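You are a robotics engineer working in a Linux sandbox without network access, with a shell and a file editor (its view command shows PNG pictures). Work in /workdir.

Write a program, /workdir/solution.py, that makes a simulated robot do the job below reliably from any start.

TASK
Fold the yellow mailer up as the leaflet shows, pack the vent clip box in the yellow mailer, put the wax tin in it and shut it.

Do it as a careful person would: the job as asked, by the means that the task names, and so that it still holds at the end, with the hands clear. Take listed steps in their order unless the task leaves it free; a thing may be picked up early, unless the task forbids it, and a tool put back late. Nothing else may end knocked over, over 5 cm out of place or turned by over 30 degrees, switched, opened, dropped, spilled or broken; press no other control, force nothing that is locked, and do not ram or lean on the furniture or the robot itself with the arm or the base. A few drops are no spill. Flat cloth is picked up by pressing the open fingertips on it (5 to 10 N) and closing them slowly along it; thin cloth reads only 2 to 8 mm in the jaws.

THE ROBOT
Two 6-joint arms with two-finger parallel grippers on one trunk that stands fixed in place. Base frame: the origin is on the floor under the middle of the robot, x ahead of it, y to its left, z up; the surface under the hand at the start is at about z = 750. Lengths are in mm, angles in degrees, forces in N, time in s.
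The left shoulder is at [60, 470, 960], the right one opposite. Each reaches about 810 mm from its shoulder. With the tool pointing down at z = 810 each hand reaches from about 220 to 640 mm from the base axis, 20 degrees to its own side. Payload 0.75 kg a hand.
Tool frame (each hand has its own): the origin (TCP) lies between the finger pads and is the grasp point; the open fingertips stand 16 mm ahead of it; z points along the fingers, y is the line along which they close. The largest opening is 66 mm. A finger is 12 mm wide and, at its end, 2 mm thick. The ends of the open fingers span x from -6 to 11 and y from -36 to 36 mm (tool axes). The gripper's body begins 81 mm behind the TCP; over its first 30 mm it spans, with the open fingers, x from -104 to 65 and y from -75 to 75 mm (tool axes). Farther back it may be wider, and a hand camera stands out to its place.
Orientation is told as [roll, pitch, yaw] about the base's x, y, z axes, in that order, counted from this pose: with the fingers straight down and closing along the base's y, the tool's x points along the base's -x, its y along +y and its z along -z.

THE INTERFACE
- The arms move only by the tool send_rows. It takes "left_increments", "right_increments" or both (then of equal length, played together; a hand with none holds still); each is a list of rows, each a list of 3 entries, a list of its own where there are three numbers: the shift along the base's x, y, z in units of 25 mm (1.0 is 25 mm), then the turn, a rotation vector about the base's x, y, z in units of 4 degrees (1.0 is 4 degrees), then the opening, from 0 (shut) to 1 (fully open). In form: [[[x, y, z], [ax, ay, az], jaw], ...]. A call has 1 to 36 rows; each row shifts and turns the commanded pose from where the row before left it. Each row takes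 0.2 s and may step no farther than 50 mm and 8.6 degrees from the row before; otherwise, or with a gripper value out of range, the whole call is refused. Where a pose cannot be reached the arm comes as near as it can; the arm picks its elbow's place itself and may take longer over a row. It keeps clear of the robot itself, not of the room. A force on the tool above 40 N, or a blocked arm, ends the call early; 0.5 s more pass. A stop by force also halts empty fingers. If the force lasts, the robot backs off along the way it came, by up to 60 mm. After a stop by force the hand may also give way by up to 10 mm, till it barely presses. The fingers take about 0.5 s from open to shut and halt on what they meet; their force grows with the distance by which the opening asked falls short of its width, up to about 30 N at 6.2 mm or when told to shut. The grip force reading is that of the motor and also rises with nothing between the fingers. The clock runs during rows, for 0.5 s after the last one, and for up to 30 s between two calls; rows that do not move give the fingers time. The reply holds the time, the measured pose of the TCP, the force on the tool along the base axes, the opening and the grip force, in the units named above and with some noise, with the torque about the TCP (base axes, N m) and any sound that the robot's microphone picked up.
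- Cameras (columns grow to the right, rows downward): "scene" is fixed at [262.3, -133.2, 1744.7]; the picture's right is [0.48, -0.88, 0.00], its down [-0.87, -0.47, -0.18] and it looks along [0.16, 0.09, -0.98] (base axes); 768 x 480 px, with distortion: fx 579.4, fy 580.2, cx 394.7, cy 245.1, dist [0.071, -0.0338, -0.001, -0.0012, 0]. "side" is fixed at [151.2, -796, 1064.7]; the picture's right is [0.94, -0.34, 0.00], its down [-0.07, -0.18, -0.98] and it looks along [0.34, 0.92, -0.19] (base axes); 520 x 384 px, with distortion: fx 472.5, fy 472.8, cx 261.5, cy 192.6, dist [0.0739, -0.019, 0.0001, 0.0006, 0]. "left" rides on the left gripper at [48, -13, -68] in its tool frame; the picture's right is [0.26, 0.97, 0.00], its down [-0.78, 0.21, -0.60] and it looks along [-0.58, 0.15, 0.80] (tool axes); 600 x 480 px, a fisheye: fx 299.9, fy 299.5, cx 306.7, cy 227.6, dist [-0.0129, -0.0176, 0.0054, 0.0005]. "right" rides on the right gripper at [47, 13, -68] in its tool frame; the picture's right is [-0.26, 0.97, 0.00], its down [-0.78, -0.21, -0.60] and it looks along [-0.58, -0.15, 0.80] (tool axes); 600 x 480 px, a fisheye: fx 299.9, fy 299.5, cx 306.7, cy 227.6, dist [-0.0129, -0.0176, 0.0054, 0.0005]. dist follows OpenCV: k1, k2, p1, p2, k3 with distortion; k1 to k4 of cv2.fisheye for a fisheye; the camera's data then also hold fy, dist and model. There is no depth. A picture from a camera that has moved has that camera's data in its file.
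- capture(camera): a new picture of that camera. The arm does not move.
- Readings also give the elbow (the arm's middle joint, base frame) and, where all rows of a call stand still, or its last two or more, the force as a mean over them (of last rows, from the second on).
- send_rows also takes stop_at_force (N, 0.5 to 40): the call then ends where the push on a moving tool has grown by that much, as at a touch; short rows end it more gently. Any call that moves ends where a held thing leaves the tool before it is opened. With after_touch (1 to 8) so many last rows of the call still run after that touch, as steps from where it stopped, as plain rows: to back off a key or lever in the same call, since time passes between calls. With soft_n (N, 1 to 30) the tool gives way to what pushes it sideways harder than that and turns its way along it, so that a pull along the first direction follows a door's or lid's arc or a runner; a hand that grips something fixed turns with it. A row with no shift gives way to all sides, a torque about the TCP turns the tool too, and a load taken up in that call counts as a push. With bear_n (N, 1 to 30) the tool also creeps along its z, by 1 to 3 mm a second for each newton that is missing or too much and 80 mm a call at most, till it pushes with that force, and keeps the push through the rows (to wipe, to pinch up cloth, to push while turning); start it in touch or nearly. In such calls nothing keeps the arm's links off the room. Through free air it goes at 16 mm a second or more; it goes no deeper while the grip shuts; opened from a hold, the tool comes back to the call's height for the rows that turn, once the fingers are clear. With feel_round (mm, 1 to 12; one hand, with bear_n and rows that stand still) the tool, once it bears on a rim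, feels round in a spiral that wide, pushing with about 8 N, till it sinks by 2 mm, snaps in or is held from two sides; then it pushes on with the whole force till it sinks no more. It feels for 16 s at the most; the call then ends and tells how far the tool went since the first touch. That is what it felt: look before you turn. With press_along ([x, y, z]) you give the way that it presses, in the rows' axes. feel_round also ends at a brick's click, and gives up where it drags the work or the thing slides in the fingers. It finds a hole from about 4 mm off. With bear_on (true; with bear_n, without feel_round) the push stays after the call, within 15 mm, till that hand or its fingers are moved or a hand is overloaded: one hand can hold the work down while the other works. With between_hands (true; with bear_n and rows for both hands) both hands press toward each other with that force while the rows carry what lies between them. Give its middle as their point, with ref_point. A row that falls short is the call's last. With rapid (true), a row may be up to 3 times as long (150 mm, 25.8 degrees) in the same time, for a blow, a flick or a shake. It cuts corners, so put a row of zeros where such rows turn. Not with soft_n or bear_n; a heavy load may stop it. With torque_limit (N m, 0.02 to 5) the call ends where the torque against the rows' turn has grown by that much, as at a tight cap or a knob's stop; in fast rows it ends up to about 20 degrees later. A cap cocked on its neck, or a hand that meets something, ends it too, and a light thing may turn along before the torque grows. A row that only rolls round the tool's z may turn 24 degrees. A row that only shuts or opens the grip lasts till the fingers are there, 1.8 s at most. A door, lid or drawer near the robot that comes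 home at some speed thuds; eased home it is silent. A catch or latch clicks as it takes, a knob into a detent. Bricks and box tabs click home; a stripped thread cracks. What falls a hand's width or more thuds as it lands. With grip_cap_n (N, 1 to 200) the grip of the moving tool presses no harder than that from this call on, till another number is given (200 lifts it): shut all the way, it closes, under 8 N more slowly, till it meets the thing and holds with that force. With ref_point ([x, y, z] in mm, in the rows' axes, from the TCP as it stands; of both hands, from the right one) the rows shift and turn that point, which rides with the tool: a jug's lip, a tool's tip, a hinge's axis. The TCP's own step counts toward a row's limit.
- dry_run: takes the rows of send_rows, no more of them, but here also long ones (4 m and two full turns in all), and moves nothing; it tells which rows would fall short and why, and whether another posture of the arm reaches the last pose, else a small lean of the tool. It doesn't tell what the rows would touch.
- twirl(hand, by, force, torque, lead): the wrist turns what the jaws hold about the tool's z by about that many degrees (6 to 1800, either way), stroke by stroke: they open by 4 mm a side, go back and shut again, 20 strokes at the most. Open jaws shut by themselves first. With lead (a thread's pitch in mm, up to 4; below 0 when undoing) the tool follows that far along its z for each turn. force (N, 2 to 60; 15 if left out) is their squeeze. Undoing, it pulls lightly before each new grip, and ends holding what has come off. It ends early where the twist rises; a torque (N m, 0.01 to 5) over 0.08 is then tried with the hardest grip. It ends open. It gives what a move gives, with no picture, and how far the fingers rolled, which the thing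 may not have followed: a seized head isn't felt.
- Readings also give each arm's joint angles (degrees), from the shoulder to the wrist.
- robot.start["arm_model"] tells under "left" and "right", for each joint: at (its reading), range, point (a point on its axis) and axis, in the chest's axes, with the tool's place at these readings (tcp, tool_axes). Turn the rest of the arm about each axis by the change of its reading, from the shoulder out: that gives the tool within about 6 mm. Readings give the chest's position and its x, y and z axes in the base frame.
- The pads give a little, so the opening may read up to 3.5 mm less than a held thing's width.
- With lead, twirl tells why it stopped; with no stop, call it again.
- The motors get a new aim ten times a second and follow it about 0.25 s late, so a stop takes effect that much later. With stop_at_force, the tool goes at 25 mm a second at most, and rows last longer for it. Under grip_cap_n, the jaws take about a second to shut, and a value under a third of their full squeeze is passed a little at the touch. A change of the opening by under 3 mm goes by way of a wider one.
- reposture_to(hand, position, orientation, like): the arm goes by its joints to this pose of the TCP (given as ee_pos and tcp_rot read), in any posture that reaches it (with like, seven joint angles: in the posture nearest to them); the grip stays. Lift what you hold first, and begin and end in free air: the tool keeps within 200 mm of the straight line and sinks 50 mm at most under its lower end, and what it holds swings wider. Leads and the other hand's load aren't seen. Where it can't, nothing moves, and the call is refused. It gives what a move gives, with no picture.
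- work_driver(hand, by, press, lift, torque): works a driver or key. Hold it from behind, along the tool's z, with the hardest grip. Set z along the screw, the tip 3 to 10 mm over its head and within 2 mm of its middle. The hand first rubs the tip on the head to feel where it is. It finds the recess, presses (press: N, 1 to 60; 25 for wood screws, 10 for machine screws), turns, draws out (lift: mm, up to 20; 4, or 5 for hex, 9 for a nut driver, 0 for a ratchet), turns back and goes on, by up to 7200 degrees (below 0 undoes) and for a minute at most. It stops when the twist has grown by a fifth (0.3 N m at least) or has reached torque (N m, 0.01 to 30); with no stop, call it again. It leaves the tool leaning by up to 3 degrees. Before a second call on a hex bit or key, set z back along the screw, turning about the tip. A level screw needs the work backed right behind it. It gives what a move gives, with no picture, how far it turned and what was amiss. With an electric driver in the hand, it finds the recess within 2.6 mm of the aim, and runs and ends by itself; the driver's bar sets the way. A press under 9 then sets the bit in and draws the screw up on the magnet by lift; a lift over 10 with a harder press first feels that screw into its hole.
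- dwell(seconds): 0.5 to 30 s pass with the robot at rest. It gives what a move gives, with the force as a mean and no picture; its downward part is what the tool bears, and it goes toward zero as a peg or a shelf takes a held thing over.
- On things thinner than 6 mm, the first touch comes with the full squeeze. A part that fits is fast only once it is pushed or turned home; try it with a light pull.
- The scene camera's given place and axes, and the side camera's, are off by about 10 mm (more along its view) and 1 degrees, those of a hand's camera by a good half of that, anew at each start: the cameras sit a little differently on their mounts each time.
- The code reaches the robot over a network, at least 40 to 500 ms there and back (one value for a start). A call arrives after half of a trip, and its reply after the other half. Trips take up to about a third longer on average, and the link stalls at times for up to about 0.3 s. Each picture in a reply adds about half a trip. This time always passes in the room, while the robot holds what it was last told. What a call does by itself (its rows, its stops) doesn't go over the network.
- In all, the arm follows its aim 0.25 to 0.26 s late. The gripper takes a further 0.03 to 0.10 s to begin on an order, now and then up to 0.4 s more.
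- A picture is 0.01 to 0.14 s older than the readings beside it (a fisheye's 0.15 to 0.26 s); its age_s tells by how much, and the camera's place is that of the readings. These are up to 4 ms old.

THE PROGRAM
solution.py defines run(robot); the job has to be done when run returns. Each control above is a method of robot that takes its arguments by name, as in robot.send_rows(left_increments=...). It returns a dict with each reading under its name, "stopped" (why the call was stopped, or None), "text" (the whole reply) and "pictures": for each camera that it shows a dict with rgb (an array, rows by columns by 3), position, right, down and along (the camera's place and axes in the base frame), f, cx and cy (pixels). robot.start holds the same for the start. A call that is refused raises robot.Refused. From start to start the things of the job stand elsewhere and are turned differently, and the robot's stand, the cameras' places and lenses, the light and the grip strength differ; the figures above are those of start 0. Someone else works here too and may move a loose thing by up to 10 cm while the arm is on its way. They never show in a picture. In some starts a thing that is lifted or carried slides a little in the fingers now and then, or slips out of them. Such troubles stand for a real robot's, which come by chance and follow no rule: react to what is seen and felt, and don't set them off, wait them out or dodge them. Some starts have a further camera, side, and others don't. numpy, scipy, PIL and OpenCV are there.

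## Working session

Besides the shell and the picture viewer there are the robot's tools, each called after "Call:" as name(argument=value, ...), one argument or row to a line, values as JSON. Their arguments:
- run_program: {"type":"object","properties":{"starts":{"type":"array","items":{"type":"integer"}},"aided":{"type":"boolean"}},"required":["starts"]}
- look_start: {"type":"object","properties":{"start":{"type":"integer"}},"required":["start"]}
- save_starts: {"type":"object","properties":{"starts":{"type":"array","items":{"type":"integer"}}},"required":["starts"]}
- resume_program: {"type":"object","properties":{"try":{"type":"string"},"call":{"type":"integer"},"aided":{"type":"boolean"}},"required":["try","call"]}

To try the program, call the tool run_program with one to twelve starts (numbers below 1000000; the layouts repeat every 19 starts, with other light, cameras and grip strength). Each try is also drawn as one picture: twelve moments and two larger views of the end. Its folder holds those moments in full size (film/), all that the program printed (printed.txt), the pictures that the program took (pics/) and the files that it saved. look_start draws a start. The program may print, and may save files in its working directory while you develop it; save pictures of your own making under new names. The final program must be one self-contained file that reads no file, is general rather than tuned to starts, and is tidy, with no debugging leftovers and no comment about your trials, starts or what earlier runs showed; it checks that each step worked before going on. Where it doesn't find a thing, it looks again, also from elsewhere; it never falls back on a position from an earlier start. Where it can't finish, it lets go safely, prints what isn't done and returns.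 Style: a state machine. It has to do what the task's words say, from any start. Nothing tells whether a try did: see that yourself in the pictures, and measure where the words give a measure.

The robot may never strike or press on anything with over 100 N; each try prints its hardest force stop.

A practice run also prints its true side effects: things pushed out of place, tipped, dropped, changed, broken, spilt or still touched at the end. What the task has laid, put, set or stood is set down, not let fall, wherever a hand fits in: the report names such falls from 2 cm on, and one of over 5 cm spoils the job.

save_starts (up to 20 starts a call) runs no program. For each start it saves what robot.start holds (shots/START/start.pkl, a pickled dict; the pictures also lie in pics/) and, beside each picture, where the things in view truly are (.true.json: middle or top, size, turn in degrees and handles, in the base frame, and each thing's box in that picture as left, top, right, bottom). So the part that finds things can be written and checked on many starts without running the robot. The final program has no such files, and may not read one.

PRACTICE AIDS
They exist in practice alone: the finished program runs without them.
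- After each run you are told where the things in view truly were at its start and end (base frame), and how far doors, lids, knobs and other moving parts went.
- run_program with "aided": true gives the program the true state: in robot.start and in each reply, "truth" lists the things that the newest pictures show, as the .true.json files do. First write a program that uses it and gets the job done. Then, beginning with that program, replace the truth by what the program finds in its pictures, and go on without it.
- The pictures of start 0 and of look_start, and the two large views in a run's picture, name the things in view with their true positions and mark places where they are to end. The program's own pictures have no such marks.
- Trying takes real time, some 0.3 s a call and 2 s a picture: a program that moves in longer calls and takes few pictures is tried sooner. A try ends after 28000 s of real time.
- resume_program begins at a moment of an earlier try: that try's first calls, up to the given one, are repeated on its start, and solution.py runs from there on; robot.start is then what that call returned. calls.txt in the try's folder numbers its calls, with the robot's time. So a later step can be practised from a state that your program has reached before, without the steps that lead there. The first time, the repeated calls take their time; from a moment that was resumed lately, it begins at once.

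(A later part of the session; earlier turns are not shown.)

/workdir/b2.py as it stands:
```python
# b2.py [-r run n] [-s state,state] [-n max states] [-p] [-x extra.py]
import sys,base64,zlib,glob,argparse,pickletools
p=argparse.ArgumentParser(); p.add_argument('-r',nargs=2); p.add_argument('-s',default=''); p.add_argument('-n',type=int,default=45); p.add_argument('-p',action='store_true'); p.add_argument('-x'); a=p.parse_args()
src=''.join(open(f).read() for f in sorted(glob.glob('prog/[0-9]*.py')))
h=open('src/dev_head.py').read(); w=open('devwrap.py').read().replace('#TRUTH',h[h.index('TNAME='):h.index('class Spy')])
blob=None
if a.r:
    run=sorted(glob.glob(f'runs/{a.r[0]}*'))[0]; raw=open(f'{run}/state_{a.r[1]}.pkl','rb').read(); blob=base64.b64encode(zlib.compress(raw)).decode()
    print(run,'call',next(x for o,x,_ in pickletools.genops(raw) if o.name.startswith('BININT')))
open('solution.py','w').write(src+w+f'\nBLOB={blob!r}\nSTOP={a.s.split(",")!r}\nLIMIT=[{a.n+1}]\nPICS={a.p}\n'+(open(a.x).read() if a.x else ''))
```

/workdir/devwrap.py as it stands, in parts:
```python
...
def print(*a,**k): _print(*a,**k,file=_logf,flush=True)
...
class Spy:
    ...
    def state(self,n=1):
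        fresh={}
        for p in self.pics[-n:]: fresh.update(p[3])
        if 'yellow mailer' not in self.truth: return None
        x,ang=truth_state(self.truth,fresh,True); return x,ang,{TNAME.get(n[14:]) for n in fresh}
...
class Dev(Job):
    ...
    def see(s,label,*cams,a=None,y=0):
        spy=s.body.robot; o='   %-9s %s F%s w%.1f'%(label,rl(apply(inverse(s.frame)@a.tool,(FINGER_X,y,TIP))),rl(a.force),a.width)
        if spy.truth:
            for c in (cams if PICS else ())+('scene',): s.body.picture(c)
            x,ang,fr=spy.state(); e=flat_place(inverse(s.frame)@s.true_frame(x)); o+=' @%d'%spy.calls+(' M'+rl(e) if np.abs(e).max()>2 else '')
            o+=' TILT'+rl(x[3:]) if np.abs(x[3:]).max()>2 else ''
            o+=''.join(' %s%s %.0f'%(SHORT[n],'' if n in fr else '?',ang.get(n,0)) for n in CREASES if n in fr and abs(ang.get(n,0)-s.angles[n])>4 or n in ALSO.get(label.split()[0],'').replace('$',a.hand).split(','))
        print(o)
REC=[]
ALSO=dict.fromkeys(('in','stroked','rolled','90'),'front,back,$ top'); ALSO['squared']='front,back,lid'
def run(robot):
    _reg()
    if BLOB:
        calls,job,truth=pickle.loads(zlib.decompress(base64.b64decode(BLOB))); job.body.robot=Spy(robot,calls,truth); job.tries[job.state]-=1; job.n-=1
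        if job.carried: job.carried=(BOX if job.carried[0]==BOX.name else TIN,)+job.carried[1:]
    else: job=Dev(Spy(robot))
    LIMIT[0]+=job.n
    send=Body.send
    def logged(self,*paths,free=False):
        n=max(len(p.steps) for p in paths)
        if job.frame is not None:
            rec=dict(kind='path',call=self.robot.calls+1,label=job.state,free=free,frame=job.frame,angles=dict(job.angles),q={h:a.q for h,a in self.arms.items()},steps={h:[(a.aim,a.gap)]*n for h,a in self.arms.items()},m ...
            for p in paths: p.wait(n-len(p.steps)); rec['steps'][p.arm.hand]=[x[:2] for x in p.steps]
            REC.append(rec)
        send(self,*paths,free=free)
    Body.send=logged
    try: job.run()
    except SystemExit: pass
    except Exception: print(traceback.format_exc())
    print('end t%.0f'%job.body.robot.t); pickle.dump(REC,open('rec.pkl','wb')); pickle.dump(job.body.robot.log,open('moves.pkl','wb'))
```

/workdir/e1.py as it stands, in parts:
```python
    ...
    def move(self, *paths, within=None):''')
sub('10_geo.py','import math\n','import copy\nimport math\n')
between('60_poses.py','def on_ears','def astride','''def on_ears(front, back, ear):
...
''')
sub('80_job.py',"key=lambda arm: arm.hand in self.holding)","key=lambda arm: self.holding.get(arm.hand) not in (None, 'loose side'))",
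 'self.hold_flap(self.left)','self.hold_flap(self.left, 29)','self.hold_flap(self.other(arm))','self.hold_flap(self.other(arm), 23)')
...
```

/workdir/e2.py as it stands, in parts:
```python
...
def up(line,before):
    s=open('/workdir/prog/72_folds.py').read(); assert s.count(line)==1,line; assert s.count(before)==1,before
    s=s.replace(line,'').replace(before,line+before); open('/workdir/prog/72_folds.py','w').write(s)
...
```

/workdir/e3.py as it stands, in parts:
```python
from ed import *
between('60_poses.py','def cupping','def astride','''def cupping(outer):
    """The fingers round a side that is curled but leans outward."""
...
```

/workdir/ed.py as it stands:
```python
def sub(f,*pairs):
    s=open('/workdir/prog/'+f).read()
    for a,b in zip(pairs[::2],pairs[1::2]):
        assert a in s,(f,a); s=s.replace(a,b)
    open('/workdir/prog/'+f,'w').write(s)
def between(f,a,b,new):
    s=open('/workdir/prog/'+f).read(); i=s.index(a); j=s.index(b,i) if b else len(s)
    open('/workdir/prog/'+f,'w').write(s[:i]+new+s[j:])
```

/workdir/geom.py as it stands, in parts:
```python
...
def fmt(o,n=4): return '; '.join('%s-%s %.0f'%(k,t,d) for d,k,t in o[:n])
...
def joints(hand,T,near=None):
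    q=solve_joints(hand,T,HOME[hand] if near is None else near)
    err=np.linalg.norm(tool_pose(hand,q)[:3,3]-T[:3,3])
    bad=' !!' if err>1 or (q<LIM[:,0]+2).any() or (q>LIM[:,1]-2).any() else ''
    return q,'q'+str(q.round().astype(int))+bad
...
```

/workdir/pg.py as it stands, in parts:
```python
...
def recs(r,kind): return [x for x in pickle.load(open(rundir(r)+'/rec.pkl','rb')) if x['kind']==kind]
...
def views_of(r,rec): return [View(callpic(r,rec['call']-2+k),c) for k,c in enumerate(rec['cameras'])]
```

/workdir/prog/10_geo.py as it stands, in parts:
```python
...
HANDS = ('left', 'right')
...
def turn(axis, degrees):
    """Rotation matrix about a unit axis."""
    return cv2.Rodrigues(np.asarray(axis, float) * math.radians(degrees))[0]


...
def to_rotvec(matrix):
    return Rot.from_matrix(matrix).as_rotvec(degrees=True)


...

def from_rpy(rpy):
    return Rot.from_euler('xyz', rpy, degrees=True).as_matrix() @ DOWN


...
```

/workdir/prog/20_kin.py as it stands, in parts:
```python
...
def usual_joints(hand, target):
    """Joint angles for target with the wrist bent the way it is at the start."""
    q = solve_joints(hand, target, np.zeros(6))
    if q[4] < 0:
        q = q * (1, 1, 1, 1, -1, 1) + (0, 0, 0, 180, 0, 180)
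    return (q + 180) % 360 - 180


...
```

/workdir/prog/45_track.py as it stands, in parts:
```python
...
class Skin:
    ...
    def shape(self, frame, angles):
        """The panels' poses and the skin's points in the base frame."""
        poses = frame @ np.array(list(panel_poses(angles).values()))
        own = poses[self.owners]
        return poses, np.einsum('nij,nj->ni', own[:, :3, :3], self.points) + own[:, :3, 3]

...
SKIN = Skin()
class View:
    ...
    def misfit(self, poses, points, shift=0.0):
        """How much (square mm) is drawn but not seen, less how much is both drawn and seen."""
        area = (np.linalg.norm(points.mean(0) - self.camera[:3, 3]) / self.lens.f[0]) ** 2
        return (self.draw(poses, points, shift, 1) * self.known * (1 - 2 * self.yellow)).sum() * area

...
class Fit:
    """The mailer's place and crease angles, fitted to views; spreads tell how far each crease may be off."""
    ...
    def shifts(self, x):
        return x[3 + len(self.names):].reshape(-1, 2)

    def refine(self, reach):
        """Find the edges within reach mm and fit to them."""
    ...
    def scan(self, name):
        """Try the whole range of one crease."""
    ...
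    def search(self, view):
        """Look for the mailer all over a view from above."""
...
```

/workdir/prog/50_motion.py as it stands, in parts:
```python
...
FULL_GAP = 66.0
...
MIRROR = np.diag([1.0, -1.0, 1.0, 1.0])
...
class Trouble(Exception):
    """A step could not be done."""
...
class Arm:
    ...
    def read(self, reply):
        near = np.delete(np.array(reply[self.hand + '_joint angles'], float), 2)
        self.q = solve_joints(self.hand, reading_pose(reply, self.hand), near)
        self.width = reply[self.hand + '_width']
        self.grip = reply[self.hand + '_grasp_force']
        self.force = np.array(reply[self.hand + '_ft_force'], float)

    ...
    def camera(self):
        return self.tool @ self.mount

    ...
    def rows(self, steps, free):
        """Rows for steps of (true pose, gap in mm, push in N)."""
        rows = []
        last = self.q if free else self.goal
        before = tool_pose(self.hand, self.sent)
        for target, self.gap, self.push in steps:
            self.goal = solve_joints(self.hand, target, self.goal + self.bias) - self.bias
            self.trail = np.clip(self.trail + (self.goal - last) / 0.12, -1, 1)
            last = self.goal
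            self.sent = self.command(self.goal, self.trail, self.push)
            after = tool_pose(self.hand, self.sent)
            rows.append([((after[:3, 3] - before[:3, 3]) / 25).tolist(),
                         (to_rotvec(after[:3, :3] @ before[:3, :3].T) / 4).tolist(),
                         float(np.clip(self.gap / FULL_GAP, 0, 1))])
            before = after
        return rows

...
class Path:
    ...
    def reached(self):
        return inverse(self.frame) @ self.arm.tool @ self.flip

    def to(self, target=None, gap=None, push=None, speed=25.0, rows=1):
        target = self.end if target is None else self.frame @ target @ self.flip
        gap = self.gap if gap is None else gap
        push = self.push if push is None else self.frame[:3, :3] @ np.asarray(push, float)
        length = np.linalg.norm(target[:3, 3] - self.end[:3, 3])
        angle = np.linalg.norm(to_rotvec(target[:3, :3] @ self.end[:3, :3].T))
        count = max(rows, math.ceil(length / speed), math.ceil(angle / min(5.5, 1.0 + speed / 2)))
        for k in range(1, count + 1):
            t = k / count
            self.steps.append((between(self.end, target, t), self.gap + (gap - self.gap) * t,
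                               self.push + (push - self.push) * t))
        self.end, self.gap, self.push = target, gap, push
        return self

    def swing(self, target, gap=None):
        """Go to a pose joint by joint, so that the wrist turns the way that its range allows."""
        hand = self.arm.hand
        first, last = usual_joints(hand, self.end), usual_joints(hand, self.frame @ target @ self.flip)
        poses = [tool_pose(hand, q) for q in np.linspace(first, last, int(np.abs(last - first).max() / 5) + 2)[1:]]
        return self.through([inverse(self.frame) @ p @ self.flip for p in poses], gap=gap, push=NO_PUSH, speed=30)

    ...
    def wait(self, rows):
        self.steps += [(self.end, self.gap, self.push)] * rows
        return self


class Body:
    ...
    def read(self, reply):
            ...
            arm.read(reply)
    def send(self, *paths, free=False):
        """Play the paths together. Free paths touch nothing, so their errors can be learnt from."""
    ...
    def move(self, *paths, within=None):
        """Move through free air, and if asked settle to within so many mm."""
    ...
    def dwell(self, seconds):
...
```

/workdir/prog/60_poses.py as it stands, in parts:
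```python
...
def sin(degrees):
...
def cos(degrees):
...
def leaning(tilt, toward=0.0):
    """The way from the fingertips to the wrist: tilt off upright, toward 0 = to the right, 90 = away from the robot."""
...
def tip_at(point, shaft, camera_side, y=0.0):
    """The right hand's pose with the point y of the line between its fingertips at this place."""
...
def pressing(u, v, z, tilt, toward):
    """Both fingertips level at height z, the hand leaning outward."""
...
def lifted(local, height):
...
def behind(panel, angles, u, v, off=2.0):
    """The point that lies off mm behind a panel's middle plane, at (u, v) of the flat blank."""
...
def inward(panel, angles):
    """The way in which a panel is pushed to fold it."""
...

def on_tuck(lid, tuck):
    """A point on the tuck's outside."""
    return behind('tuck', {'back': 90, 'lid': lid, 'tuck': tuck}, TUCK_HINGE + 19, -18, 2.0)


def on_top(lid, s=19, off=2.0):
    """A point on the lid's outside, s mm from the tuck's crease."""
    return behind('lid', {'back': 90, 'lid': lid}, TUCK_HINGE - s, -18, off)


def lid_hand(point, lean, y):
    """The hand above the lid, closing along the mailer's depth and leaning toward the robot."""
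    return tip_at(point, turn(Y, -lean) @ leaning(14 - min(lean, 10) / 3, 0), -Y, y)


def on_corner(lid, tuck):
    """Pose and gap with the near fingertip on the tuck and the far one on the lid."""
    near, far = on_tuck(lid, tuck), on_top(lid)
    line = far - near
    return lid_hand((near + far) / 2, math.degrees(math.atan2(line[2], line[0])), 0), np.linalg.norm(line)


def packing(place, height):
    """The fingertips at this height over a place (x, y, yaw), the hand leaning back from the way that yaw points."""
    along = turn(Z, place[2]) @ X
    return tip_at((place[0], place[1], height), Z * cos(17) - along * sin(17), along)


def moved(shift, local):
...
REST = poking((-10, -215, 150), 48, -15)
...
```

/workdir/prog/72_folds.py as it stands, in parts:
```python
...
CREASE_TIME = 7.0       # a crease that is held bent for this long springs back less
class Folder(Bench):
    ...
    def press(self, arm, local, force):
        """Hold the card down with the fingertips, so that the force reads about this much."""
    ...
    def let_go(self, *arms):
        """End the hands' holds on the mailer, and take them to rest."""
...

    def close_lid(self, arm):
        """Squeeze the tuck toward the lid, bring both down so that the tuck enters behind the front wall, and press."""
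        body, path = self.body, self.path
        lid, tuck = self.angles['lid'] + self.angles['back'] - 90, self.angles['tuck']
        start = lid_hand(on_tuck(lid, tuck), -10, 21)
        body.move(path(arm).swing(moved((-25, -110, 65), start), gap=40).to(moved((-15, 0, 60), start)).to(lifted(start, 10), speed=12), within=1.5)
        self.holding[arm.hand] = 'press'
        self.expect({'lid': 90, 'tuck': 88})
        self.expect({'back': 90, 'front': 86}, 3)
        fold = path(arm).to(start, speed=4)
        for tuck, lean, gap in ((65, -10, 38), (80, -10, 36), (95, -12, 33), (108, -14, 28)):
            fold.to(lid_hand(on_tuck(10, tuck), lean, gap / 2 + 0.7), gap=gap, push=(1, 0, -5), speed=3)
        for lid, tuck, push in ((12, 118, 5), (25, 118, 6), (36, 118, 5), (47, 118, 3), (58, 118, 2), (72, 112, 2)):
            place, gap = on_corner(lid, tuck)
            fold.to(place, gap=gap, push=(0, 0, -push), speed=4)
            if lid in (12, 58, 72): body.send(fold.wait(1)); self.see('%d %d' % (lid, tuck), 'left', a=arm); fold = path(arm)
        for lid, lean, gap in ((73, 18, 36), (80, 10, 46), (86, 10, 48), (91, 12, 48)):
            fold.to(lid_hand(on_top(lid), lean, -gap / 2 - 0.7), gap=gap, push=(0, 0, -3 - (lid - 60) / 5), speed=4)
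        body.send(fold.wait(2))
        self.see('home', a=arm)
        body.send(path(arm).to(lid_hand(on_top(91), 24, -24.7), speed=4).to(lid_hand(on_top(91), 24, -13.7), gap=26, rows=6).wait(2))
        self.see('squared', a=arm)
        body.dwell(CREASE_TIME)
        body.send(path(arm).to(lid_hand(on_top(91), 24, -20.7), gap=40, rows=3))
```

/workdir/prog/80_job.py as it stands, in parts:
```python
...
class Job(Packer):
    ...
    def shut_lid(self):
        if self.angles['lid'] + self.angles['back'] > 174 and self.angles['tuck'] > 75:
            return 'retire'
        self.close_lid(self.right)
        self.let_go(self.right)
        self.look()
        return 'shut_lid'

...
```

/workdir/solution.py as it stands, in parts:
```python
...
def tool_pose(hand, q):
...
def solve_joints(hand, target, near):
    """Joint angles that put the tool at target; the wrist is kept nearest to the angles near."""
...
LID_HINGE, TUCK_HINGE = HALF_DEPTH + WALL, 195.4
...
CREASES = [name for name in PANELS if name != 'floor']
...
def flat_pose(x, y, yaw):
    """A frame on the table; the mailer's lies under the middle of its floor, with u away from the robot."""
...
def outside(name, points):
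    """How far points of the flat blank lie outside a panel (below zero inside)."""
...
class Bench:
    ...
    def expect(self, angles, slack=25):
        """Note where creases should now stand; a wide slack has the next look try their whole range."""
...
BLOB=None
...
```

View /workdir/pics/m1.png

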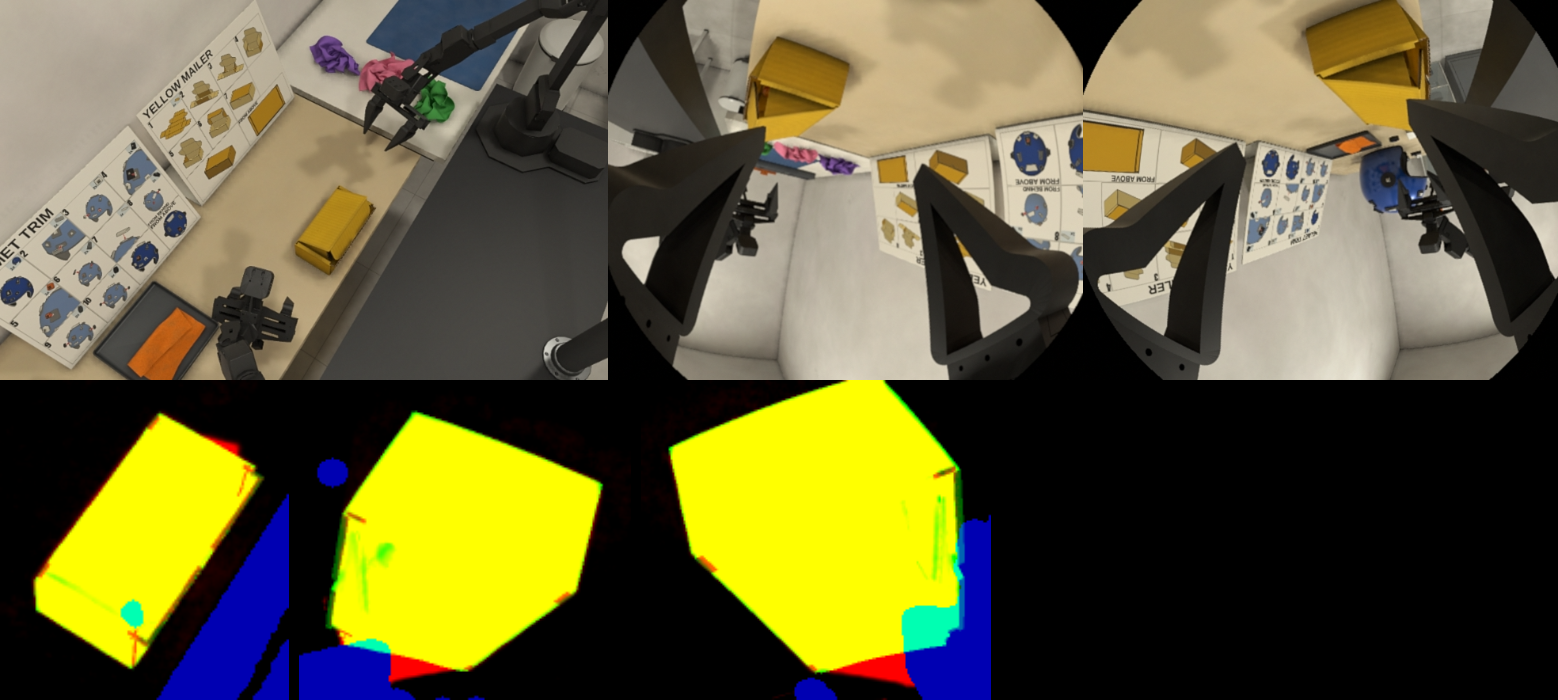

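```bash
cd /workdir; cat > m2.py <<'E'
import sys
exec(open('pg.py').read())
r=sys.argv[1]; call=int(sys.argv[2])
rec=[x for x in recs(r,'look') if x['call']==call][0]
vs=views_of(r,rec); fit=Fit(vs,rec['frame'],rec['angles'],rec['slack'])
def sh(l): print(l,'%.2f'%fit.share,fit.count,fit.x[:3].round(),{k:round(v) for k,v in fit.state(fit.x)[1].items() if k in rec['slack']})
fit.refine(24); sh(24); fit.refine(14); sh(14)
k=3+fit.names.index('lid')
for a in range(50,96,5):
    x=fit.x.copy(); x[k]=a; shape=SKIN.shape(*fit.state(x)); print(a,[round(v.misfit(*shape,s)) for v,s in zip(vs,fit.shifts(x))])
for n in('lid','tuck'): fit.scan(n); sh(n)
for reach in(14,8,5,3): fit.refine(reach); sh(reach)
print(rec['truth'][1])
E
python3 m2.py 057_start3 397; grep -n "FINGER_X\|def finger_section" -A7 prog/40_calib.py | head -60
```

```text
24 0.64 159 [335. -27.  -2.] {'front': 82, 'back': 89, 'lid': 87, 'tuck': 86, 'left wing': 109, 'right wing': 98}
14 0.88 199 [336. -26.  -2.] {'front': 80, 'back': 90, 'lid': 68, 'tuck': 100, 'left wing': 109, 'right wing': 98}
50 [-18997, -15063, -16157]
55 [-19159, -15186, -16467]
60 [-19318, -15352, -16739]
65 [-19445, -15476, -16951]
70 [-19429, -15561, -16993]
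75 [-19430, -15535, -16970]
80 [-19466, -15498, -16923]
85 [-19504, -15461, -16898]
90 [-19543, -15472, -16958]
95 [-19582, -15518, -17027]
lid 0.88 199 [336. -26.  -2.] {'front': 80, 'back': 90, 'lid': 90, 'tuck': 100, 'left wing': 109, 'right wing': 98}
tuck 0.88 199 [336. -26.  -2.] {'front': 80, 'back': 90, 'lid': 90, 'tuck': 90, 'left wing': 109, 'right wing': 98}
14 0.89 193 [336. -27.  -2.] {'front': 80, 'back': 90, 'lid': 89, 'tuck': 88, 'left wing': 109, 'right wing': 98}
8 0.90 200 [336. -26.  -2.] {'front': 80, 'back': 90, 'lid': 90, 'tuck': 84, 'left wing': 109, 'right wing': 98}
5 0.89 203 [336. -26.  -2.] {'front': 80, 'back': 90, 'lid': 85, 'tuck': 88, 'left wing': 109, 'right wing': 98}
3 0.90 198 [336. -26.  -2.] {'front': 80, 'back': 90, 'lid': 84, 'tuck': 88, 'left wing': 109, 'right wing': 98}
{'right front ear': 89.7, 'right outer': 89.6, 'right top': 79.3, 'right inner': 99.9, 'front': np.float64(78.56093977930573), 'right back ear': 89.4, 'back': np.float64(89.27518218258105), 'right wing': 94.7, 'left front ear': 89.7, 'left inner': 97.5, 'left top': 81.8, 'left outer': 89.5, 'left back ear': 89.4, 'left wing': 95.5, 'lid': np.float64(65.52423135849433), 'tuck': np.float64(90.0)}
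134:FINGER_X = 3.5      # the middle of a fingertip along the tool's x
135-
136-
137:def finger_section(gap, side, back):
138-    """The four corners of a finger, so many mm back from its tip."""
139:    x0, x1 = FINGER_X - 4.95 - 0.344 * back, FINGER_X + 4.95 + 0.21 * back
140-    y0, y1 = gap / 2 - 0.13 + 0.091 * back, gap / 2 + 1.46 + 0.407 * back
141-    return np.array([(x, side * y, TIP - back) for x, y in ((x0, y0), (x1, y0), (x1, y1), (x0, y1))])
142-
143-
144-def finger_outline(gap, eye):
145-    """Points, tangents and outward directions on both fingers' outlines as seen from eye."""
146-    samples = []
```

```bash
cd /workdir; for s in 3 4 5 6 13; do echo "#### $s"; awk '/^== .* right_wing/{f=1} /^== .* shut_lid/{exit} f' runs/057_start$s/log.txt | cut -c1-130 | sed 's/stopped in row//; s/the commanded pose is now the measured one//'; done
```

```text
#### 3
== 20 right_wing call 313 t681
   look320 0.81/145 [5 -23 4]
   wing      [42 -54 109] F[9 3 0] w12.2 @323 M[-3 4 -1] RW 160
   look329 0.83/139 [2 -20 3] RW 95
   look334 0.77/210 [3 -20 3]
== 21 left_wing call 334 t726
   look344 0.89/183 [6 -20 3] e[2 -2 0]
   wing      [41 54 110] F[3 -1 0] w12.2 @347 M[-5 -2 1] LW 162
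   look353 0.84/162 [2 -22 4] LW 104(96)
== 22 fold_tuck call 353 t764
   tuck      [27 -21 151] F[-3 -3 16] w2.1 @357 LID 8 TUCK 86 LW 96
   look365 0.86/256 [4 -24 4] TUCK 52 LW 103(96)
== 23 fold_tuck call 365 t796
#### 4
== 24 right_wing call 390 t980
   look399 0.80/141 [-5 -16 -0] e[2 0 -0] B 87(82) LID 0(5)
   wing      [43 -55 110] F[3 3 -5] w10.7 @402 M[-7 2 -2] B 83 RW 162
   look408 0.80/126 [-10 -14 -2] e[2 0 -0] B 87(83) LID 0(4) RW 94
   look413 0.78/203 [-13 -14 -2]
== 25 left_wing call 413 t1035
   look420 0.83/168 [-15 -19 -2] e[2 0 -0] B 87(83) LID 0(4) RW 101(95)
   wing      [44 54 111] F[5 -3 -5] w10.7 @423 M[-6 -2 2] B 83 LW 164 RW 95
   look429 0.80/143 [-19 -21 -0] e[3 -0 -0] B 87(83) LW 96 RW 102(95)
== 26 fold_tuck call 429 t1076
   tuck      [24 -21 150] F[-1 -1 16] w2.0 @435 M[-11 0 -0] B 83 LID 11 TUCK 88 RW 95
   look442 0.86/204 [-33 -23 -1] TUCK 51 RW 105(95)
== 27 fold_tuck call 442 t1113
#### 5
== 24 right_wing call 389 t811
   look398 0.86/149 [-6 1 -1]
   wing      [42 -54 110] F[4 3 0] w12.7 @401 M[-5 2 -2] RW 161
   look407 0.88/135 [-10 3 -3] RW 89(95)
   look412 0.72/198 [-11 4 -2] RW 88(95)
== 25 left_wing call 412 t855
   look419 0.78/145 [-10 3 -2]
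   wing      [44 57 110] F[7 -1 -5] w11.7 @422 M[-4 -2 1] LW 161
   look428 0.82/150 [-14 2 -0] LW 94
== 26 fold_tuck call 428 t889
   tuck      [25 -22 149] F[-1 -2 16] w2.5 @432 LID 10 TUCK 86
   look439 0.84/252 [-16 -1 -1] TUCK 48
== 27 fold_tuck call 439 t919
#### 6
== 21 right_wing call 313 t675
   look320 0.78/132 [16 -4 8]
   wing      [44 -56 110] F[5 4 -0] w12.2 @323 M[-4 1 -1] RW 160
   look329 0.88/171 [13 -2 7] RW 96
   look334 0.77/234 [13 -2 6]
== 22 left_wing call 334 t721
   look343 0.77/135 [11 -4 6] RW 102(94)
   wing      [42 53 110] F[-3 3 0] w12.3 @346 M[-4 -4 2] LW 161 RW 94
   look352 0.79/113 [7 -8 7] LW 94 RW 104(94)
== 23 fold_tuck call 352 t758
   tuck      [26 -22 149] F[-3 -2 14] w2.0 @356 LID 10 TUCK 84 RW 94
   look364 0.85/235 [9 -7 7] TUCK 50 RW 101(94)
== 24 fold_tuck call 364 t791
#### 13
== 22 right_wing call 407 t937
   look414 0.81/125 [1 -50 3] LID 0(5)
   wing      [45 -57 110] F[8 2 -1] w12.4 @418 M[-6 2 -2] RW 161
   look424 0.86/122 [-4 -47 1] e[2 1 -0] RW 94
   look429 0.83/222 [-5 -48 1]
== 23 left_wing call 429 t985
   look438 0.79/136 [-8 -53 1] B 88(83) RW 102(95)
   wing      [46 56 110] F[4 -0 1] w12.3 @442 M[-5 -2 2] LW 161 RW 95
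   look448 0.80/110 [-12 -56 3] LW 98 RW 107(95)
== 24 fold_tuck call 448 t1026
   tuck      [22 -18 150] F[-1 0 12] w2.3 @454 M[-8 4 0] LID 9 TUCK 89 RW 95
   look462 0.88/198 [-23 -57 1] TUCK 53 RW 108(95)
== 25 fold_tuck call 462 t1062
```

```bash
cd /workdir; sed -n 365,366p runs/057_start3/calls.txt; cat ed.py; cat > e.py <<'E'
from ed import *
sub('prog/45_track.py',"area = (np.linalg.norm(points.mean(0) - self.camera[:3, 3]) / self.lens.f[0]) ** 2","area = (np.linalg.norm(poses[0, :3, 3] - self.camera[:3, 3]) / self.lens.f[0]) ** 2")
sub('prog/50_motion.py',"""                first += max(1, int(re.search(r'row (\\d+)', reply['stopped']).group(1)))
""","""                first += max(1, int(re.search(r'row (\\d+)', reply['stopped']).group(1))) - 1
                for path in paths:
                    target, gap, push = path.steps[min(first + 1, count - 1)]
                    path.steps[first:first + 1] = [(between(path.arm.aim, target, t), gap, push) for t in (0.4, 0.7)]
                count += 1
""")
E
grep -n "def between" -A6 prog/*.py; grep -h "left the tool" runs/057*/log.txt | sed 's/.*stopped in row \([0-9]*\).*/\1/' | sort -n | uniq -c | tr '\n' ';'
```

```text
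365 797.0 s capture
366 803.1 s send_rows
def sub(f,*pairs):
    s=open('/workdir/prog/'+f).read()
    for a,b in zip(pairs[::2],pairs[1::2]):
        assert a in s,(f,a); s=s.replace(a,b)
    open('/workdir/prog/'+f,'w').write(s)
def between(f,a,b,new):
    s=open('/workdir/prog/'+f).read(); i=s.index(a); j=s.index(b,i) if b else len(s)
    open('/workdir/prog/'+f,'w').write(s[:i]+new+s[j:])
prog/20_kin.py:77:def between(a, b, t):
prog/20_kin.py-78-    """The pose a share t of the way from a to b."""
prog/20_kin.py-79-    rotation = from_rotvec(to_rotvec(b[:3, :3] @ a[:3, :3].T) * t) @ a[:3, :3]
prog/20_kin.py-80-    return pose(rotation, a[:3, 3] + (b[:3, 3] - a[:3, 3]) * t)
      1 2;      2 3;      1 6;      9 13;      1 17;      1 20;      1 23;
```

```bash
cd /workdir; cat > e.py <<'E'
from ed import *
sub('45_track.py',"area = (np.linalg.norm(points.mean(0) - self.camera[:3, 3]) / self.lens.f[0]) ** 2","area = (np.linalg.norm(poses[0, :3, 3] - self.camera[:3, 3]) / self.lens.f[0]) ** 2")
sub('50_motion.py',"""            after = tool_pose(self.hand, self.sent)
""","""            after = tool_pose(self.hand, self.sent)
            excess = max(np.divide(apart(before, after), (45, 8)))
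            if excess > 1:
                after = between(before, after, 1 / excess)
                self.sent = solve_joints(self.hand, after, self.sent)
""","""        length = np.linalg.norm(target[:3, 3] - self.end[:3, 3])
        angle = np.linalg.norm(to_rotvec(target[:3, :3] @ self.end[:3, :3].T))
""","""        length, angle = apart(self.end, target)
""")
sub('10_geo.py',"def from_rpy(","""def apart(a, b):
    \"\"\"The distance and the angle between two poses.\"\"\"
    return np.linalg.norm(b[:3, 3] - a[:3, 3]), np.linalg.norm(to_rotvec(b[:3, :3] @ a[:3, :3].T))


def from_rpy(""")
between('60_poses.py','def on_tuck(','def packing(','''def on_tuck(lid, tuck):
    """A point on the tuck's outside."""
    return behind('tuck', {'back': 90, 'lid': lid, 'tuck': tuck}, TUCK_HINGE + 32, -18)


def on_top(lid, s=30):
    """A point on the lid's outside, s mm from the tuck's crease."""
    return behind('lid', {'back': 90, 'lid': lid}, TUCK_HINGE - s, -18)


def lid_hand(point, lean, y):
    """The hand above the lid, closing along the mailer's depth and leaning toward the robot."""
    return tip_at(point, turn(Y, -lean) @ leaning(14 - min(lean, 10) / 3, 0), -Y, y)


def on_corner(lid, tuck, play=0.0):
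    """Pose and gap with the near fingertip on the tuck and the far one on the lid, or so far behind it."""
    near, normal = on_tuck(lid, tuck), inward('lid', {'back': 90, 'lid': lid})
    line = on_top(lid) - near
    lean = max(-13, math.degrees(math.atan2(line[2], line[0])))
    gap = min(FULL_GAP, line @ normal / (normal @ (cos(lean), 0, sin(lean))) + play - 1.5)
    return lid_hand(near, lean, gap / 2 + 0.7), gap


''')
sub('60_poses.py',"GATE = ","ON_SIDE = pressing(0, -92.5, 61, 45, 0)\nGATE = ")
between('72_folds.py','    def close_lid(',None,'''    def hold_box(self, arm):
        """Hold the mailer down by the upper edge of the side next to this hand."""
        self.body.move(self.path(arm).swing(moved((0, -40, 40), ON_SIDE), gap=56).to(lifted(ON_SIDE, 10)), within=1.5)
        self.press(arm, ON_SIDE, 22)
        self.see('hold', a=arm)
        if self.path(arm).reached[2, 3] < ON_SIDE[2, 3] - 7:
            raise Trouble('the fingers missed the side')

    def enter_tuck(self, arm):
        """Squeeze the tuck toward the lid and bring both down, so that the tuck enters behind the front wall."""
        body, path, angles = self.body, self.path, self.angles
        first = np.array([angles['lid'] + (angles['back'] - 90) * 1.6, angles['tuck']])
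        last = np.array([np.clip(first[0], 24, 46), 107 + 0.7 * (angles['front'] - 80)])
        place, gap = on_corner(*first, 12)
        near = moved(-8 * inward('tuck', {'back': 90, 'lid': first[0], 'tuck': first[1]}), place)
        body.move(path(arm).swing(moved((-20, -110, 60), near), gap=gap).to(moved((-10, 0, 55), near)).to(near, speed=12), within=1.5)
        self.holding[arm.hand] = 'press'
        self.expect({'lid': 70, 'tuck': 95})
        self.expect({'back': 90}, 3)
        fold = path(arm)
        for t in np.linspace(0, 1, 7):
            lid, tuck = first + (last - first) * (t ** 1.5, t)
            place, gap = on_corner(lid, tuck, np.clip((105 - lid - tuck) / 3, 0, 6))
            fold.to(place, gap=gap, push=(0, 0, -4 * min(1, 3 * t)), speed=3.5)
            if t in (0.5, 1): body.send(fold.wait(1)); self.see('sq %.0f %.0f' % (lid, tuck), 'left', a=arm); fold = path(arm)
        for lid, tuck in [(lid, last[1]) for lid in np.linspace(last[0], 58, 4)[1:]] + [(66, last[1] - 3)]:
            place, gap = on_corner(lid, tuck)
            fold.to(place, gap=gap, push=(0, 0, -3), speed=4)
            if lid >= 58: body.send(fold.wait(1)); self.see('sq %.0f %.0f' % (lid, tuck), 'left', a=arm); fold = path(arm)
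        body.send(fold.to(lid_hand(on_top(68), 20, -27.7), gap=54, rows=4).wait(1))
        self.see('sq open', a=arm)

    def press_lid(self, arm):
        """Press the lid home, and then the front wall against the tuck."""
        body, path = self.body, self.path
        home = path(arm)
        for lid, lean in ((74, 12), (80, 10), (86, 10), (91, 12)):
            home.to(lid_hand(on_top(lid), lean, -31.7), gap=62, push=(0, 0, -3 - (lid - 60) / 4), speed=4)
        self.expect({'lid': 90, 'tuck': 88})
        self.expect({'back': 90, 'front': 86}, 3)
        body.send(home.wait(2))
        self.see('home', a=arm)
        body.send(path(arm).to(lid_hand(on_top(91), 19, -30.7), gap=60, speed=4).to(lid_hand(on_top(91), 19, -17.7), gap=34, rows=6).wait(2))
        self.see('squared', a=arm)
        body.dwell(CREASE_TIME)
        body.send(path(arm).to(lid_hand(on_top(91), 19, -24.7), gap=48, rows=3))
''')
sub('80_job.py',"""        self.close_lid(self.right)
        self.let_go(self.right)
""","""        self.hold_box(self.left)
        self.enter_tuck(self.right)
        self.press_lid(self.right)
        self.let_go(*self.arms)
""")
E
python3 e.py
python3 - <<'E'
s=open('/workdir/b2.py').read()
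s=s.replace("p.add_argument('-r',nargs=2)","p.add_argument('-r',nargs='+')")
i=s.index('if a.r:'); j=s.index("open('solution.py'")
s=s[:i]+'''if a.r:
    blob={}
    for r,n in zip(a.r[::2],a.r[1::2]):
        run=sorted(glob.glob(f'runs/{r}' if '_' in r else f'runs/{r}*'))[0]; raw=open(f'{run}/state_{n}.pkl','rb').read()
        call=next(x for o,x,_ in pickletools.genops(raw) if o.name.startswith('BININT'))
        t=float([l.split()[1] for l in open(run+'/calls.txt') if l.split()[0]==str(call)][0]); blob[t]=base64.b64encode(zlib.compress(raw)).decode()
        print(run,'call',call,t)
'''+s[j:]
open('/workdir/b2.py','w').write(s)
s=open('/workdir/devwrap.py').read()
s=s.replace("base64.b64decode(BLOB)","base64.b64decode(BLOB[min(BLOB,key=lambda t:abs(t-robot.start['time']))])")
s=s.replace("ALSO['squared']='front,back,lid'","ALSO['squared']='front,back,lid'; ALSO['sq']='lid,tuck'")
open('/workdir/devwrap.py','w').write(s)
E
cat > m3.py <<'E'
exec(open('pg.py').read())
for y in(-30,30):
  F=flat_pose(355,y,0); A=dict.fromkeys(CREASES,90.); A.update({h+' top':82 for h in HANDS}); A.update({h+' inner':98 for h in HANDS}); A.update({'front':80,'left wing':94,'right wing':94})
  TL=F@MIRROR@ON_SIDE@MIRROR; print(joints('left',TL)[1])
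  for lid,tuck,play in((0,48,6),(5,68,6),(9,78,6),(13,88,1),(24,107,0),(45,107,0),(58,107,0),(66,104,0),(55,60,12),(58,85,12)):
    P,g=on_corner(lid,tuck,play); A.update(lid=lid,tuck=tuck)
    if y<0: print(lid,tuck,'%.0f'%g,joints('right',F@P)[1],fmt(gclear('right',F@P,g,F,A,('left',TL,56),near=25),4),'|',fmt(gclear('left',TL,56,F,A,near=8),6)[-70:])
    else: print(joints('right',F@P)[1],end='')
E
python3 m3.py
```

```text
q[  41   28  111 -102  -33   65]
0 48 30 q[ 43  36  63  23  78 -49] f+-tuck[227 -23] -1; f--tuck[203 -27] 8; f--lid[195 -28] 12; f+-lid[195   5] 22 | uter[-31 152] 1; f+-left back ear[103 104] 5; f+-left inner[ 22 159] 5
5 68 37 q[ 44  35  68  23  75 -49] f+-tuck[227 -23] -1; f--lid[194 -22] 3; f--tuck[195 -14] 4 | uter[-31 152] 1; f+-left back ear[103 104] 5; f+-left inner[ 22 159] 5
9 78 40 q[ 45  34  70  23  73 -50] f+-tuck[227 -23] -1; f--lid[186 -20] 3; f--tuck[195  -5] 7 | uter[-31 152] 1; f+-left back ear[103 104] 5; f+-left inner[ 22 159] 5
13 88 37 q[ 45  34  73  23  70 -50] f+-tuck[227 -23] -1; f--lid[180 -22] 0; f--tuck[195  -5] 7 | uter[-31 152] 1; f+-left back ear[103 104] 5; f+-left inner[ 22 159] 5
24 107 39 q[ 47  33  78  21  64 -50] f+-tuck[227 -21] -1; f--lid[166 -18] -1; f--tuck[195   6] 17; f+-lid[195   8] 21 | uter[-31 152] 1; f+-left back ear[103 104] 5; f+-left inner[ 22 159] 5
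45 107 39 q[ 58  27  91  -5  47 -30] f+-tuck[227 -23] -1; f--lid[166 -20] -1; d405-other d405 17; f--tuck[195   9] 18 | outer[-31 152] 1; f+-left back ear[103 104] 5; f+-left wing[119  86] 5
58 107 39 q[ 64  26 100 -27  37  -9] f+-tuck[227 -23] -1; f--lid[166 -20] -1; f--tuck[195   9] 18; f+-lid[195  12] 21 | outer[-31 152] 1; f+-left wing[123  86] 5; f+-left back ear[103 104] 5
66 104 40 q[ 67  27 103 -42  35   6] f+-tuck[227 -23] -1; f--lid[166 -20] -1; f+-front[-105  -36] 10; f--tuck[195  10] 18 | ; f--left outer[-31 152] 1; f+-lid[121  82] 4; f+-left wing[121  82] 4
55 60 66 q[ 52  29  88  15  54 -45] f+-tuck[227 -23] -1; f--lid[158 -22] 3 | outer[-31 152] 1; f+-left wing[125  88] 5; f+-left back ear[103 104] 5
58 85 59 q[ 59  27  93  -7  44 -28] f+-tuck[227 -23] -1; f--lid[158 -20] 5; d405-other d405 14; f+-front[-105  -35] 18 | outer[-31 152] 1; f+-left wing[123  86] 5; f+-left back ear[103 104] 5
q[  34   24  120 -100  -37   56]
q[ 48  49  40  22  86 -41]q[ 49  46  47  22  81 -42]q[ 49  45  51  22  79 -42]q[ 50  44  55  22  76 -43]q[ 51  42  61  20  70 -43]q[ 62  36  74  -5  55 -27]q[ 67  35  84 -25  45 -10]q[ 70  35  87 -37  42   2]q[ 56  38  72  13  60 -39]q[ 63  36  77  -7  52 -25]
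```

```bash
cd /workdir; sed -n 50,80p prog/20_kin.py; sed -i 's/TUCK_HINGE + 32, -18)/TUCK_HINGE + 32, -26)/; s/TUCK_HINGE - s, -18)/TUCK_HINGE - s, -26)/' prog/60_poses.py; cat >> m3.py <<'E'
print(); print(usual_joints('left',TL).round(), usual_joints('left',F@MIRROR@REST@MIRROR).round())
E
python3 m3.py | cut -c1-150 | tail -7; python3 b2.py -r 057_start3 24 057_start5 28 057_start6 25 057_start5 29 057_start6 27 -n 1 -p
```

```text
def jacobian(hand, q):
    """Shift of the TCP (mm) and turn of the tool (degrees) for one degree of each joint."""
    points, axes, tool = arm_frames(hand, q)
    return np.r_[np.cross(axes, tool[:3, 3] - points).T * math.pi / 180, axes.T]


def weight_torques(hand, q):
    """Rough torques (N m) with which the motors bear the arm's own weight."""
    p, axes, tool = arm_frames(hand, q)
    masses = [(0.8, 1, p[1] + 0.68 * (p[2] - p[1])), (0.32, 2, p[2] + 0.35 * (p[3] - p[2])),
              (0.41, 3, p[2] + 0.84 * (p[3] - p[2])), (0.115, 4, p[3] + 45 * tool[:3, 2]),
              (0.75, 5, p[3] + 100 * tool[:3, 2] - 10 * tool[:3, 0])]
    torques = np.zeros(6)
    for mass, link, centre in masses:
        arms = centre - p[:link + 1]
        torques[:link + 1] += (axes[:link + 1, 0] * arms[:, 1] - axes[:link + 1, 1] * arms[:, 0]) * mass * 0.00981
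    return torques


def facing(along, camera_side):
    """Tool axes: fingers point along `along`, the hand camera sits toward `camera_side`."""
    z = unit(along)
    x = unit(np.asarray(camera_side, float) - z * np.dot(camera_side, z))
    return np.array([x, np.cross(z, x), z]).T


def between(a, b, t):
    """The pose a share t of the way from a to b."""
    rotation = from_rotvec(to_rotvec(b[:3, :3] @ a[:3, :3].T) * t) @ a[:3, :3]
    return pose(rotation, a[:3, 3] + (b[:3, 3] - a[:3, 3]) * t)
58 107 39 q[ 64  25 102 -28  36  -9] f+-tuck[227 -31] -1; f--lid[166 -28] -1; f--tuck[195   1] 18; f+-lid[195   4] 21 | outer[-31 152] 1; f+-left wing
66 104 40 q[ 67  25 105 -43  34   7] f+-tuck[227 -31] -1; f--lid[166 -28] -1; f+-front[-105  -44] 10; f--tuck[195   2] 18 | ; f--left outer[-31 152] 1
55 60 66 q[ 52  28  90  16  54 -46] f+-tuck[227 -31] -1; f--lid[158 -30] 3 | outer[-31 152] 1; f+-left wing[125  88] 5; f+-left back ear[103 104] 5
58 85 59 q[ 59  26  95  -7  44 -28] f+-tuck[227 -31] -1; f--lid[158 -28] 5; f+-front[-105  -43] 18; d405-other d405 20 | outer[-31 152] 1; f+-left win
q[  34   24  120 -100  -37   56]
q[ 47  47  44  22  85 -42]q[ 48  44  51  22  80 -43]q[ 49  43  54  22  78 -43]q[ 49  42  58  22  75 -44]q[ 51  41  64  20  69 -44]q[ 61  35  77  -5  5
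[  34.   24.  120.   80.   37. -124.] [  17.   -3.  139.   74.   41. -116.]
runs/057_start3 call 365 797.0
runs/057_start5 call 439 919.5
runs/057_start6 call 364 791.8
runs/057_start5 call 459 965.2
runs/057_start6 call 402 887.1
```

Call:
resume_program(
  try="057_start5",
  call=439,
  aided=true,
)

```text
start 5: the program ran to its end; ended at 924 s after 6 calls; force stops 2, the hardest at 42 N; side effects: mailer left front ear is still touched; picture: runs/058_start5/film.png
truly, at the start (base frame, mm): yellow mailer middle [381.0, 16.0, 751.0], turned -115.0 degrees; vent clip box middle [557.0, 190.0, 758.0], turned -39.0 degrees; yellow mailer inside top [385.0, 14.0, 753.0], turned -115.0 degrees; wax tin middle [381.0, -228.0, 758.0], turned -19.0 degrees; yellow mailer left front ear middle [360.0, 147.0, 751.0], turned to -0.0 degrees (shut 90.0, open 0.0); yellow mailer left wall top middle [447.0, 157.0, 751.0], turned to -0.0 degrees (shut 90.0, open 0.0); yellow mailer left inner wall middle [461.0, 186.0, 751.0], turned to -0.0 degrees (shut 90.0, open 0.0); yellow mailer left outer wall middle [433.0, 127.0, 751.0], turned to -0.0 degrees (shut 90.0, open 0.0); yellow mailer right inner wall middle [302.0, -154.0, 751.0], turned to -0.0 degrees (shut 90.0, open 0.0); yellow mailer right wall top middle [315.0, -125.0, 751.0], turned to -0.0 degrees (shut 90.0, open 0.0); yellow mailer right outer wall middle [329.0, -96.0, 751.0], turned to -0.0 degrees (shut 90.0, open 0.0); yellow mailer front wall middle [313.0, 48.0, 751.0], turned to 0.0 degrees (shut 90.0, open 0.0); pivot cap middle [315.0, 365.0, 756.0], turned -90.0 degrees; yellow mailer right back ear middle [402.0, -115.0, 751.0], turned to 0.0 degrees (shut 90.0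, open 0.0); yellow mailer left back ear middle [495.0, 84.0, 751.0], turned to 0.0 degrees (shut 90.0, open 0.0); yellow mailer right front ear middle [267.0, -52.0, 751.0], turned to -0.0 degrees (shut 90.0, open 0.0)
truly, at the end (base frame, mm): yellow mailer middle [331.0, 16.0, 755.0], turned -95.0 degrees; vent clip box middle [344.0, 47.0, 764.0], turned -6.0 degrees; yellow mailer inside top [335.0, 16.0, 757.0], turned -95.0 degrees; wax tin middle [558.0, -221.0, 758.0], turned -18.0 degrees; yellow mailer left front ear middle [311.0, 121.0, 778.0], turned to 53.5 degrees (shut 90.0, open 0.0); yellow mailer left back ear middle [395.0, 122.0, 778.0], turned to 7.7 degrees (shut 90.0, open 0.0); yellow mailer left outer wall middle [342.0, 138.0, 751.0], turned to 2.5 degrees (shut 90.0, open 0.0); yellow mailer left wall top middle [344.0, 171.0, 752.0], turned to -0.1 degrees (shut 90.0, open 0.0); yellow mailer left lid wing middle [427.0, 115.0, 846.0], turned to -1.5 degrees (shut 90.0, open 0.0); yellow mailer left inner wall middle [347.0, 203.0, 752.0], turned to 0.7 degrees (shut 90.0, open 0.0); yellow mailer front wall middle [286.0, 21.0, 784.0], turned to 92.2 degrees (shut 90.0, open 0.0); yellow mailer back wall middle [389.0, 12.0, 783.0], turned to 67.0 degrees (shut 90.0, open 0.0); yellow mailer lid middle [419.0, 13.0, 851.0], turned to 0.0 degrees (shut 90.0, open 0.0); yellow mailer right lid wing middle [410.0, -90.0, 855.0], turned to -1.3 degrees (shut 90.0, open 0.0); yellow mailer right inner wall middle [316.0, -171.0, 763.0], turned to 0.1 degrees (shut 90.0, open 0.0); yellow mailer right wall top middle [319.0, -139.0, 762.0], turned to -0.3 degrees (shut 90.0, open 0.0)
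truly, parts that move: yellow mailer left front ear turns from 90 (shut) to 0 (open) degrees: -0 at the start, -11.6 to 151.5 on the way, 53.5 at the end; yellow mailer left wall top turns from 90 (shut) to 0 (open) degrees: -0 at the start, -1.3 to 0.2 on the way, -0.1 at the end; yellow mailer left inner wall turns from 90 (shut) to 0 (open) degrees: -0 at the start, -0 to 1.5 on the way, 0.7 at the end; yellow mailer left outer wall turns from 90 (shut) to 0 (open) degrees: -0 at the start, -0.6 to 2.5 on the way, 2.5 at the end; yellow mailer right inner wall turns from 90 (shut) to 0 (open) degrees: -0 at the start, -0 to 0.8 on the way, 0.1 at the end; yellow mailer right wall top turns from 90 (shut) to 0 (open) degrees: -0 at the start, -0.7 to 1 on the way, -0.3 at the end; yellow mailer right outer wall turns from 90 (shut) to 0 (open) degrees: -0 at the start, -0 to 0.6 on the way, 0.1 at the end; yellow mailer front wall turns from 90 (shut) to 0 (open) degrees: 0 at the start, 0 to 142 on the way, 92.2 at the end
```

Call:
resume_program(
  try="057_start6",
  call=364,
  aided=true,
)

```text
start 6: the program ran to its end; ended at 844 s after 35 calls; force stops 0; side effects: none; picture: runs/059_start6/film.png
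truly, at the start (base frame, mm): yellow mailer middle [349.0, -67.0, 751.0], turned -95.0 degrees; vent clip box middle [488.0, 117.0, 758.0], turned 87.0 degrees; yellow mailer inside top [353.0, -68.0, 753.0], turned -95.0 degrees; wax tin middle [562.0, -269.0, 758.0], turned 27.0 degrees; yellow mailer left front ear middle [284.0, 49.0, 751.0], turned to -0.0 degrees (shut 90.0, open 0.0); yellow mailer left outer wall middle [360.0, 55.0, 751.0], turned to -0.0 degrees (shut 90.0, open 0.0); yellow mailer left wall top middle [362.0, 88.0, 751.0], turned to -0.0 degrees (shut 90.0, open 0.0); yellow mailer left inner wall middle [365.0, 120.0, 751.0], turned to -0.0 degrees (shut 90.0, open 0.0); yellow mailer front wall middle [274.0, -61.0, 751.0], turned to -0.0 degrees (shut 90.0, open 0.0); yellow mailer right inner wall middle [333.0, -254.0, 751.0], turned to -0.0 degrees (shut 90.0, open 0.0); yellow mailer right wall top middle [336.0, -223.0, 751.0], turned to -0.0 degrees (shut 90.0, open 0.0); yellow mailer left back ear middle [433.0, 36.0, 751.0], turned to 0.0 degrees (shut 90.0, open 0.0); yellow mailer right outer wall middle [338.0, -190.0, 751.0], turned to -0.0 degrees (shut 90.0, open 0.0); yellow mailer right back ear middle [414.0, -183.0, 751.0], turned to 0.0 degrees (shut 90.0, open 0.0); yellow mailer right front ear middle [265.0, -170.0, 751.0], turned to -0.0 degrees (shut 90.0, open 0.0); yellow mailer back wall middle [425.0, -74.0, 751.0], turned to -0.0 degrees (shut 90.0, open 0.0)
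truly, at the end (base frame, mm): yellow mailer middle [376.0, -23.0, 751.0], turned -83.0 degrees; vent clip box middle [555.0, 190.0, 758.0], turned 170.0 degrees; yellow mailer inside top [380.0, -22.0, 753.0], turned -83.0 degrees; wax tin middle [396.0, -43.0, 761.0], turned 25.0 degrees; yellow mailer left lid wing middle [381.0, 77.0, 846.0], turned to -36.0 degrees (shut 90.0, open 0.0); yellow mailer right wall top middle [387.0, -113.0, 811.0], turned to 81.5 degrees (shut 90.0, open 0.0); yellow mailer right lid wing middle [383.0, -102.0, 818.0], turned to 96.8 degrees (shut 90.0, open 0.0); yellow mailer right front ear middle [355.0, -116.0, 783.0], turned to 89.7 degrees (shut 90.0, open 0.0); yellow mailer right outer wall middle [387.0, -116.0, 781.0], turned to 89.6 degrees (shut 90.0, open 0.0); yellow mailer left wall top middle [365.0, 67.0, 811.0], turned to 83.8 degrees (shut 90.0, open 0.0); yellow mailer right inner wall middle [386.0, -109.0, 783.0], turned to 97.7 degrees (shut 90.0, open 0.0); pivot cap middle [315.0, 315.0, 756.0], turned -90.0 degrees; yellow mailer right back ear middle [413.0, -109.0, 779.0], turned to 89.4 degrees (shut 90.0, open 0.0); yellow mailer left outer wall middle [365.0, 70.0, 781.0], turned to 89.5 degrees (shut 90.0, open 0.0); yellow mailer left front ear middle [334.0, 63.0, 783.0], turned to 89.7 degrees (shut 90.0, open 0.0); yellow mailer left inner wall middle [366.0, 63.0, 783.0], turned to 95.4 degrees (shut 90.0, open 0.0)
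truly, parts that move: yellow mailer left front ear turns from 90 (shut) to 0 (open) degrees: -0 at the start, -16.7 to 147.6 on the way, 89.7 at the end; yellow mailer left outer wall turns from 90 (shut) to 0 (open) degrees: -0 at the start, -0.1 to 90.4 on the way, 89.5 at the end; yellow mailer left wall top turns from 90 (shut) to 0 (open) degrees: -0 at the start, -1.5 to 92 on the way, 83.8 at the end; yellow mailer left inner wall turns from 90 (shut) to 0 (open) degrees: -0 at the start, -0 to 108.2 on the way, 95.4 at the end; yellow mailer front wall turns from 90 (shut) to 0 (open) degrees: -0 at the start, -0 to 144.1 on the way, 79.9 at the end; yellow mailer right inner wall turns from 90 (shut) to 0 (open) degrees: -0 at the start, -0 to 106.4 on the way, 97.7 at the end; yellow mailer right wall top turns from 90 (shut) to 0 (open) degrees: -0 at the start, -0.9 to 89.1 on the way, 81.5 at the end; yellow mailer left back ear turns from 90 (shut) to 0 (open) degrees: 0 at the start, -4.7 to 142.1 on the way, 89.4 at the end
```

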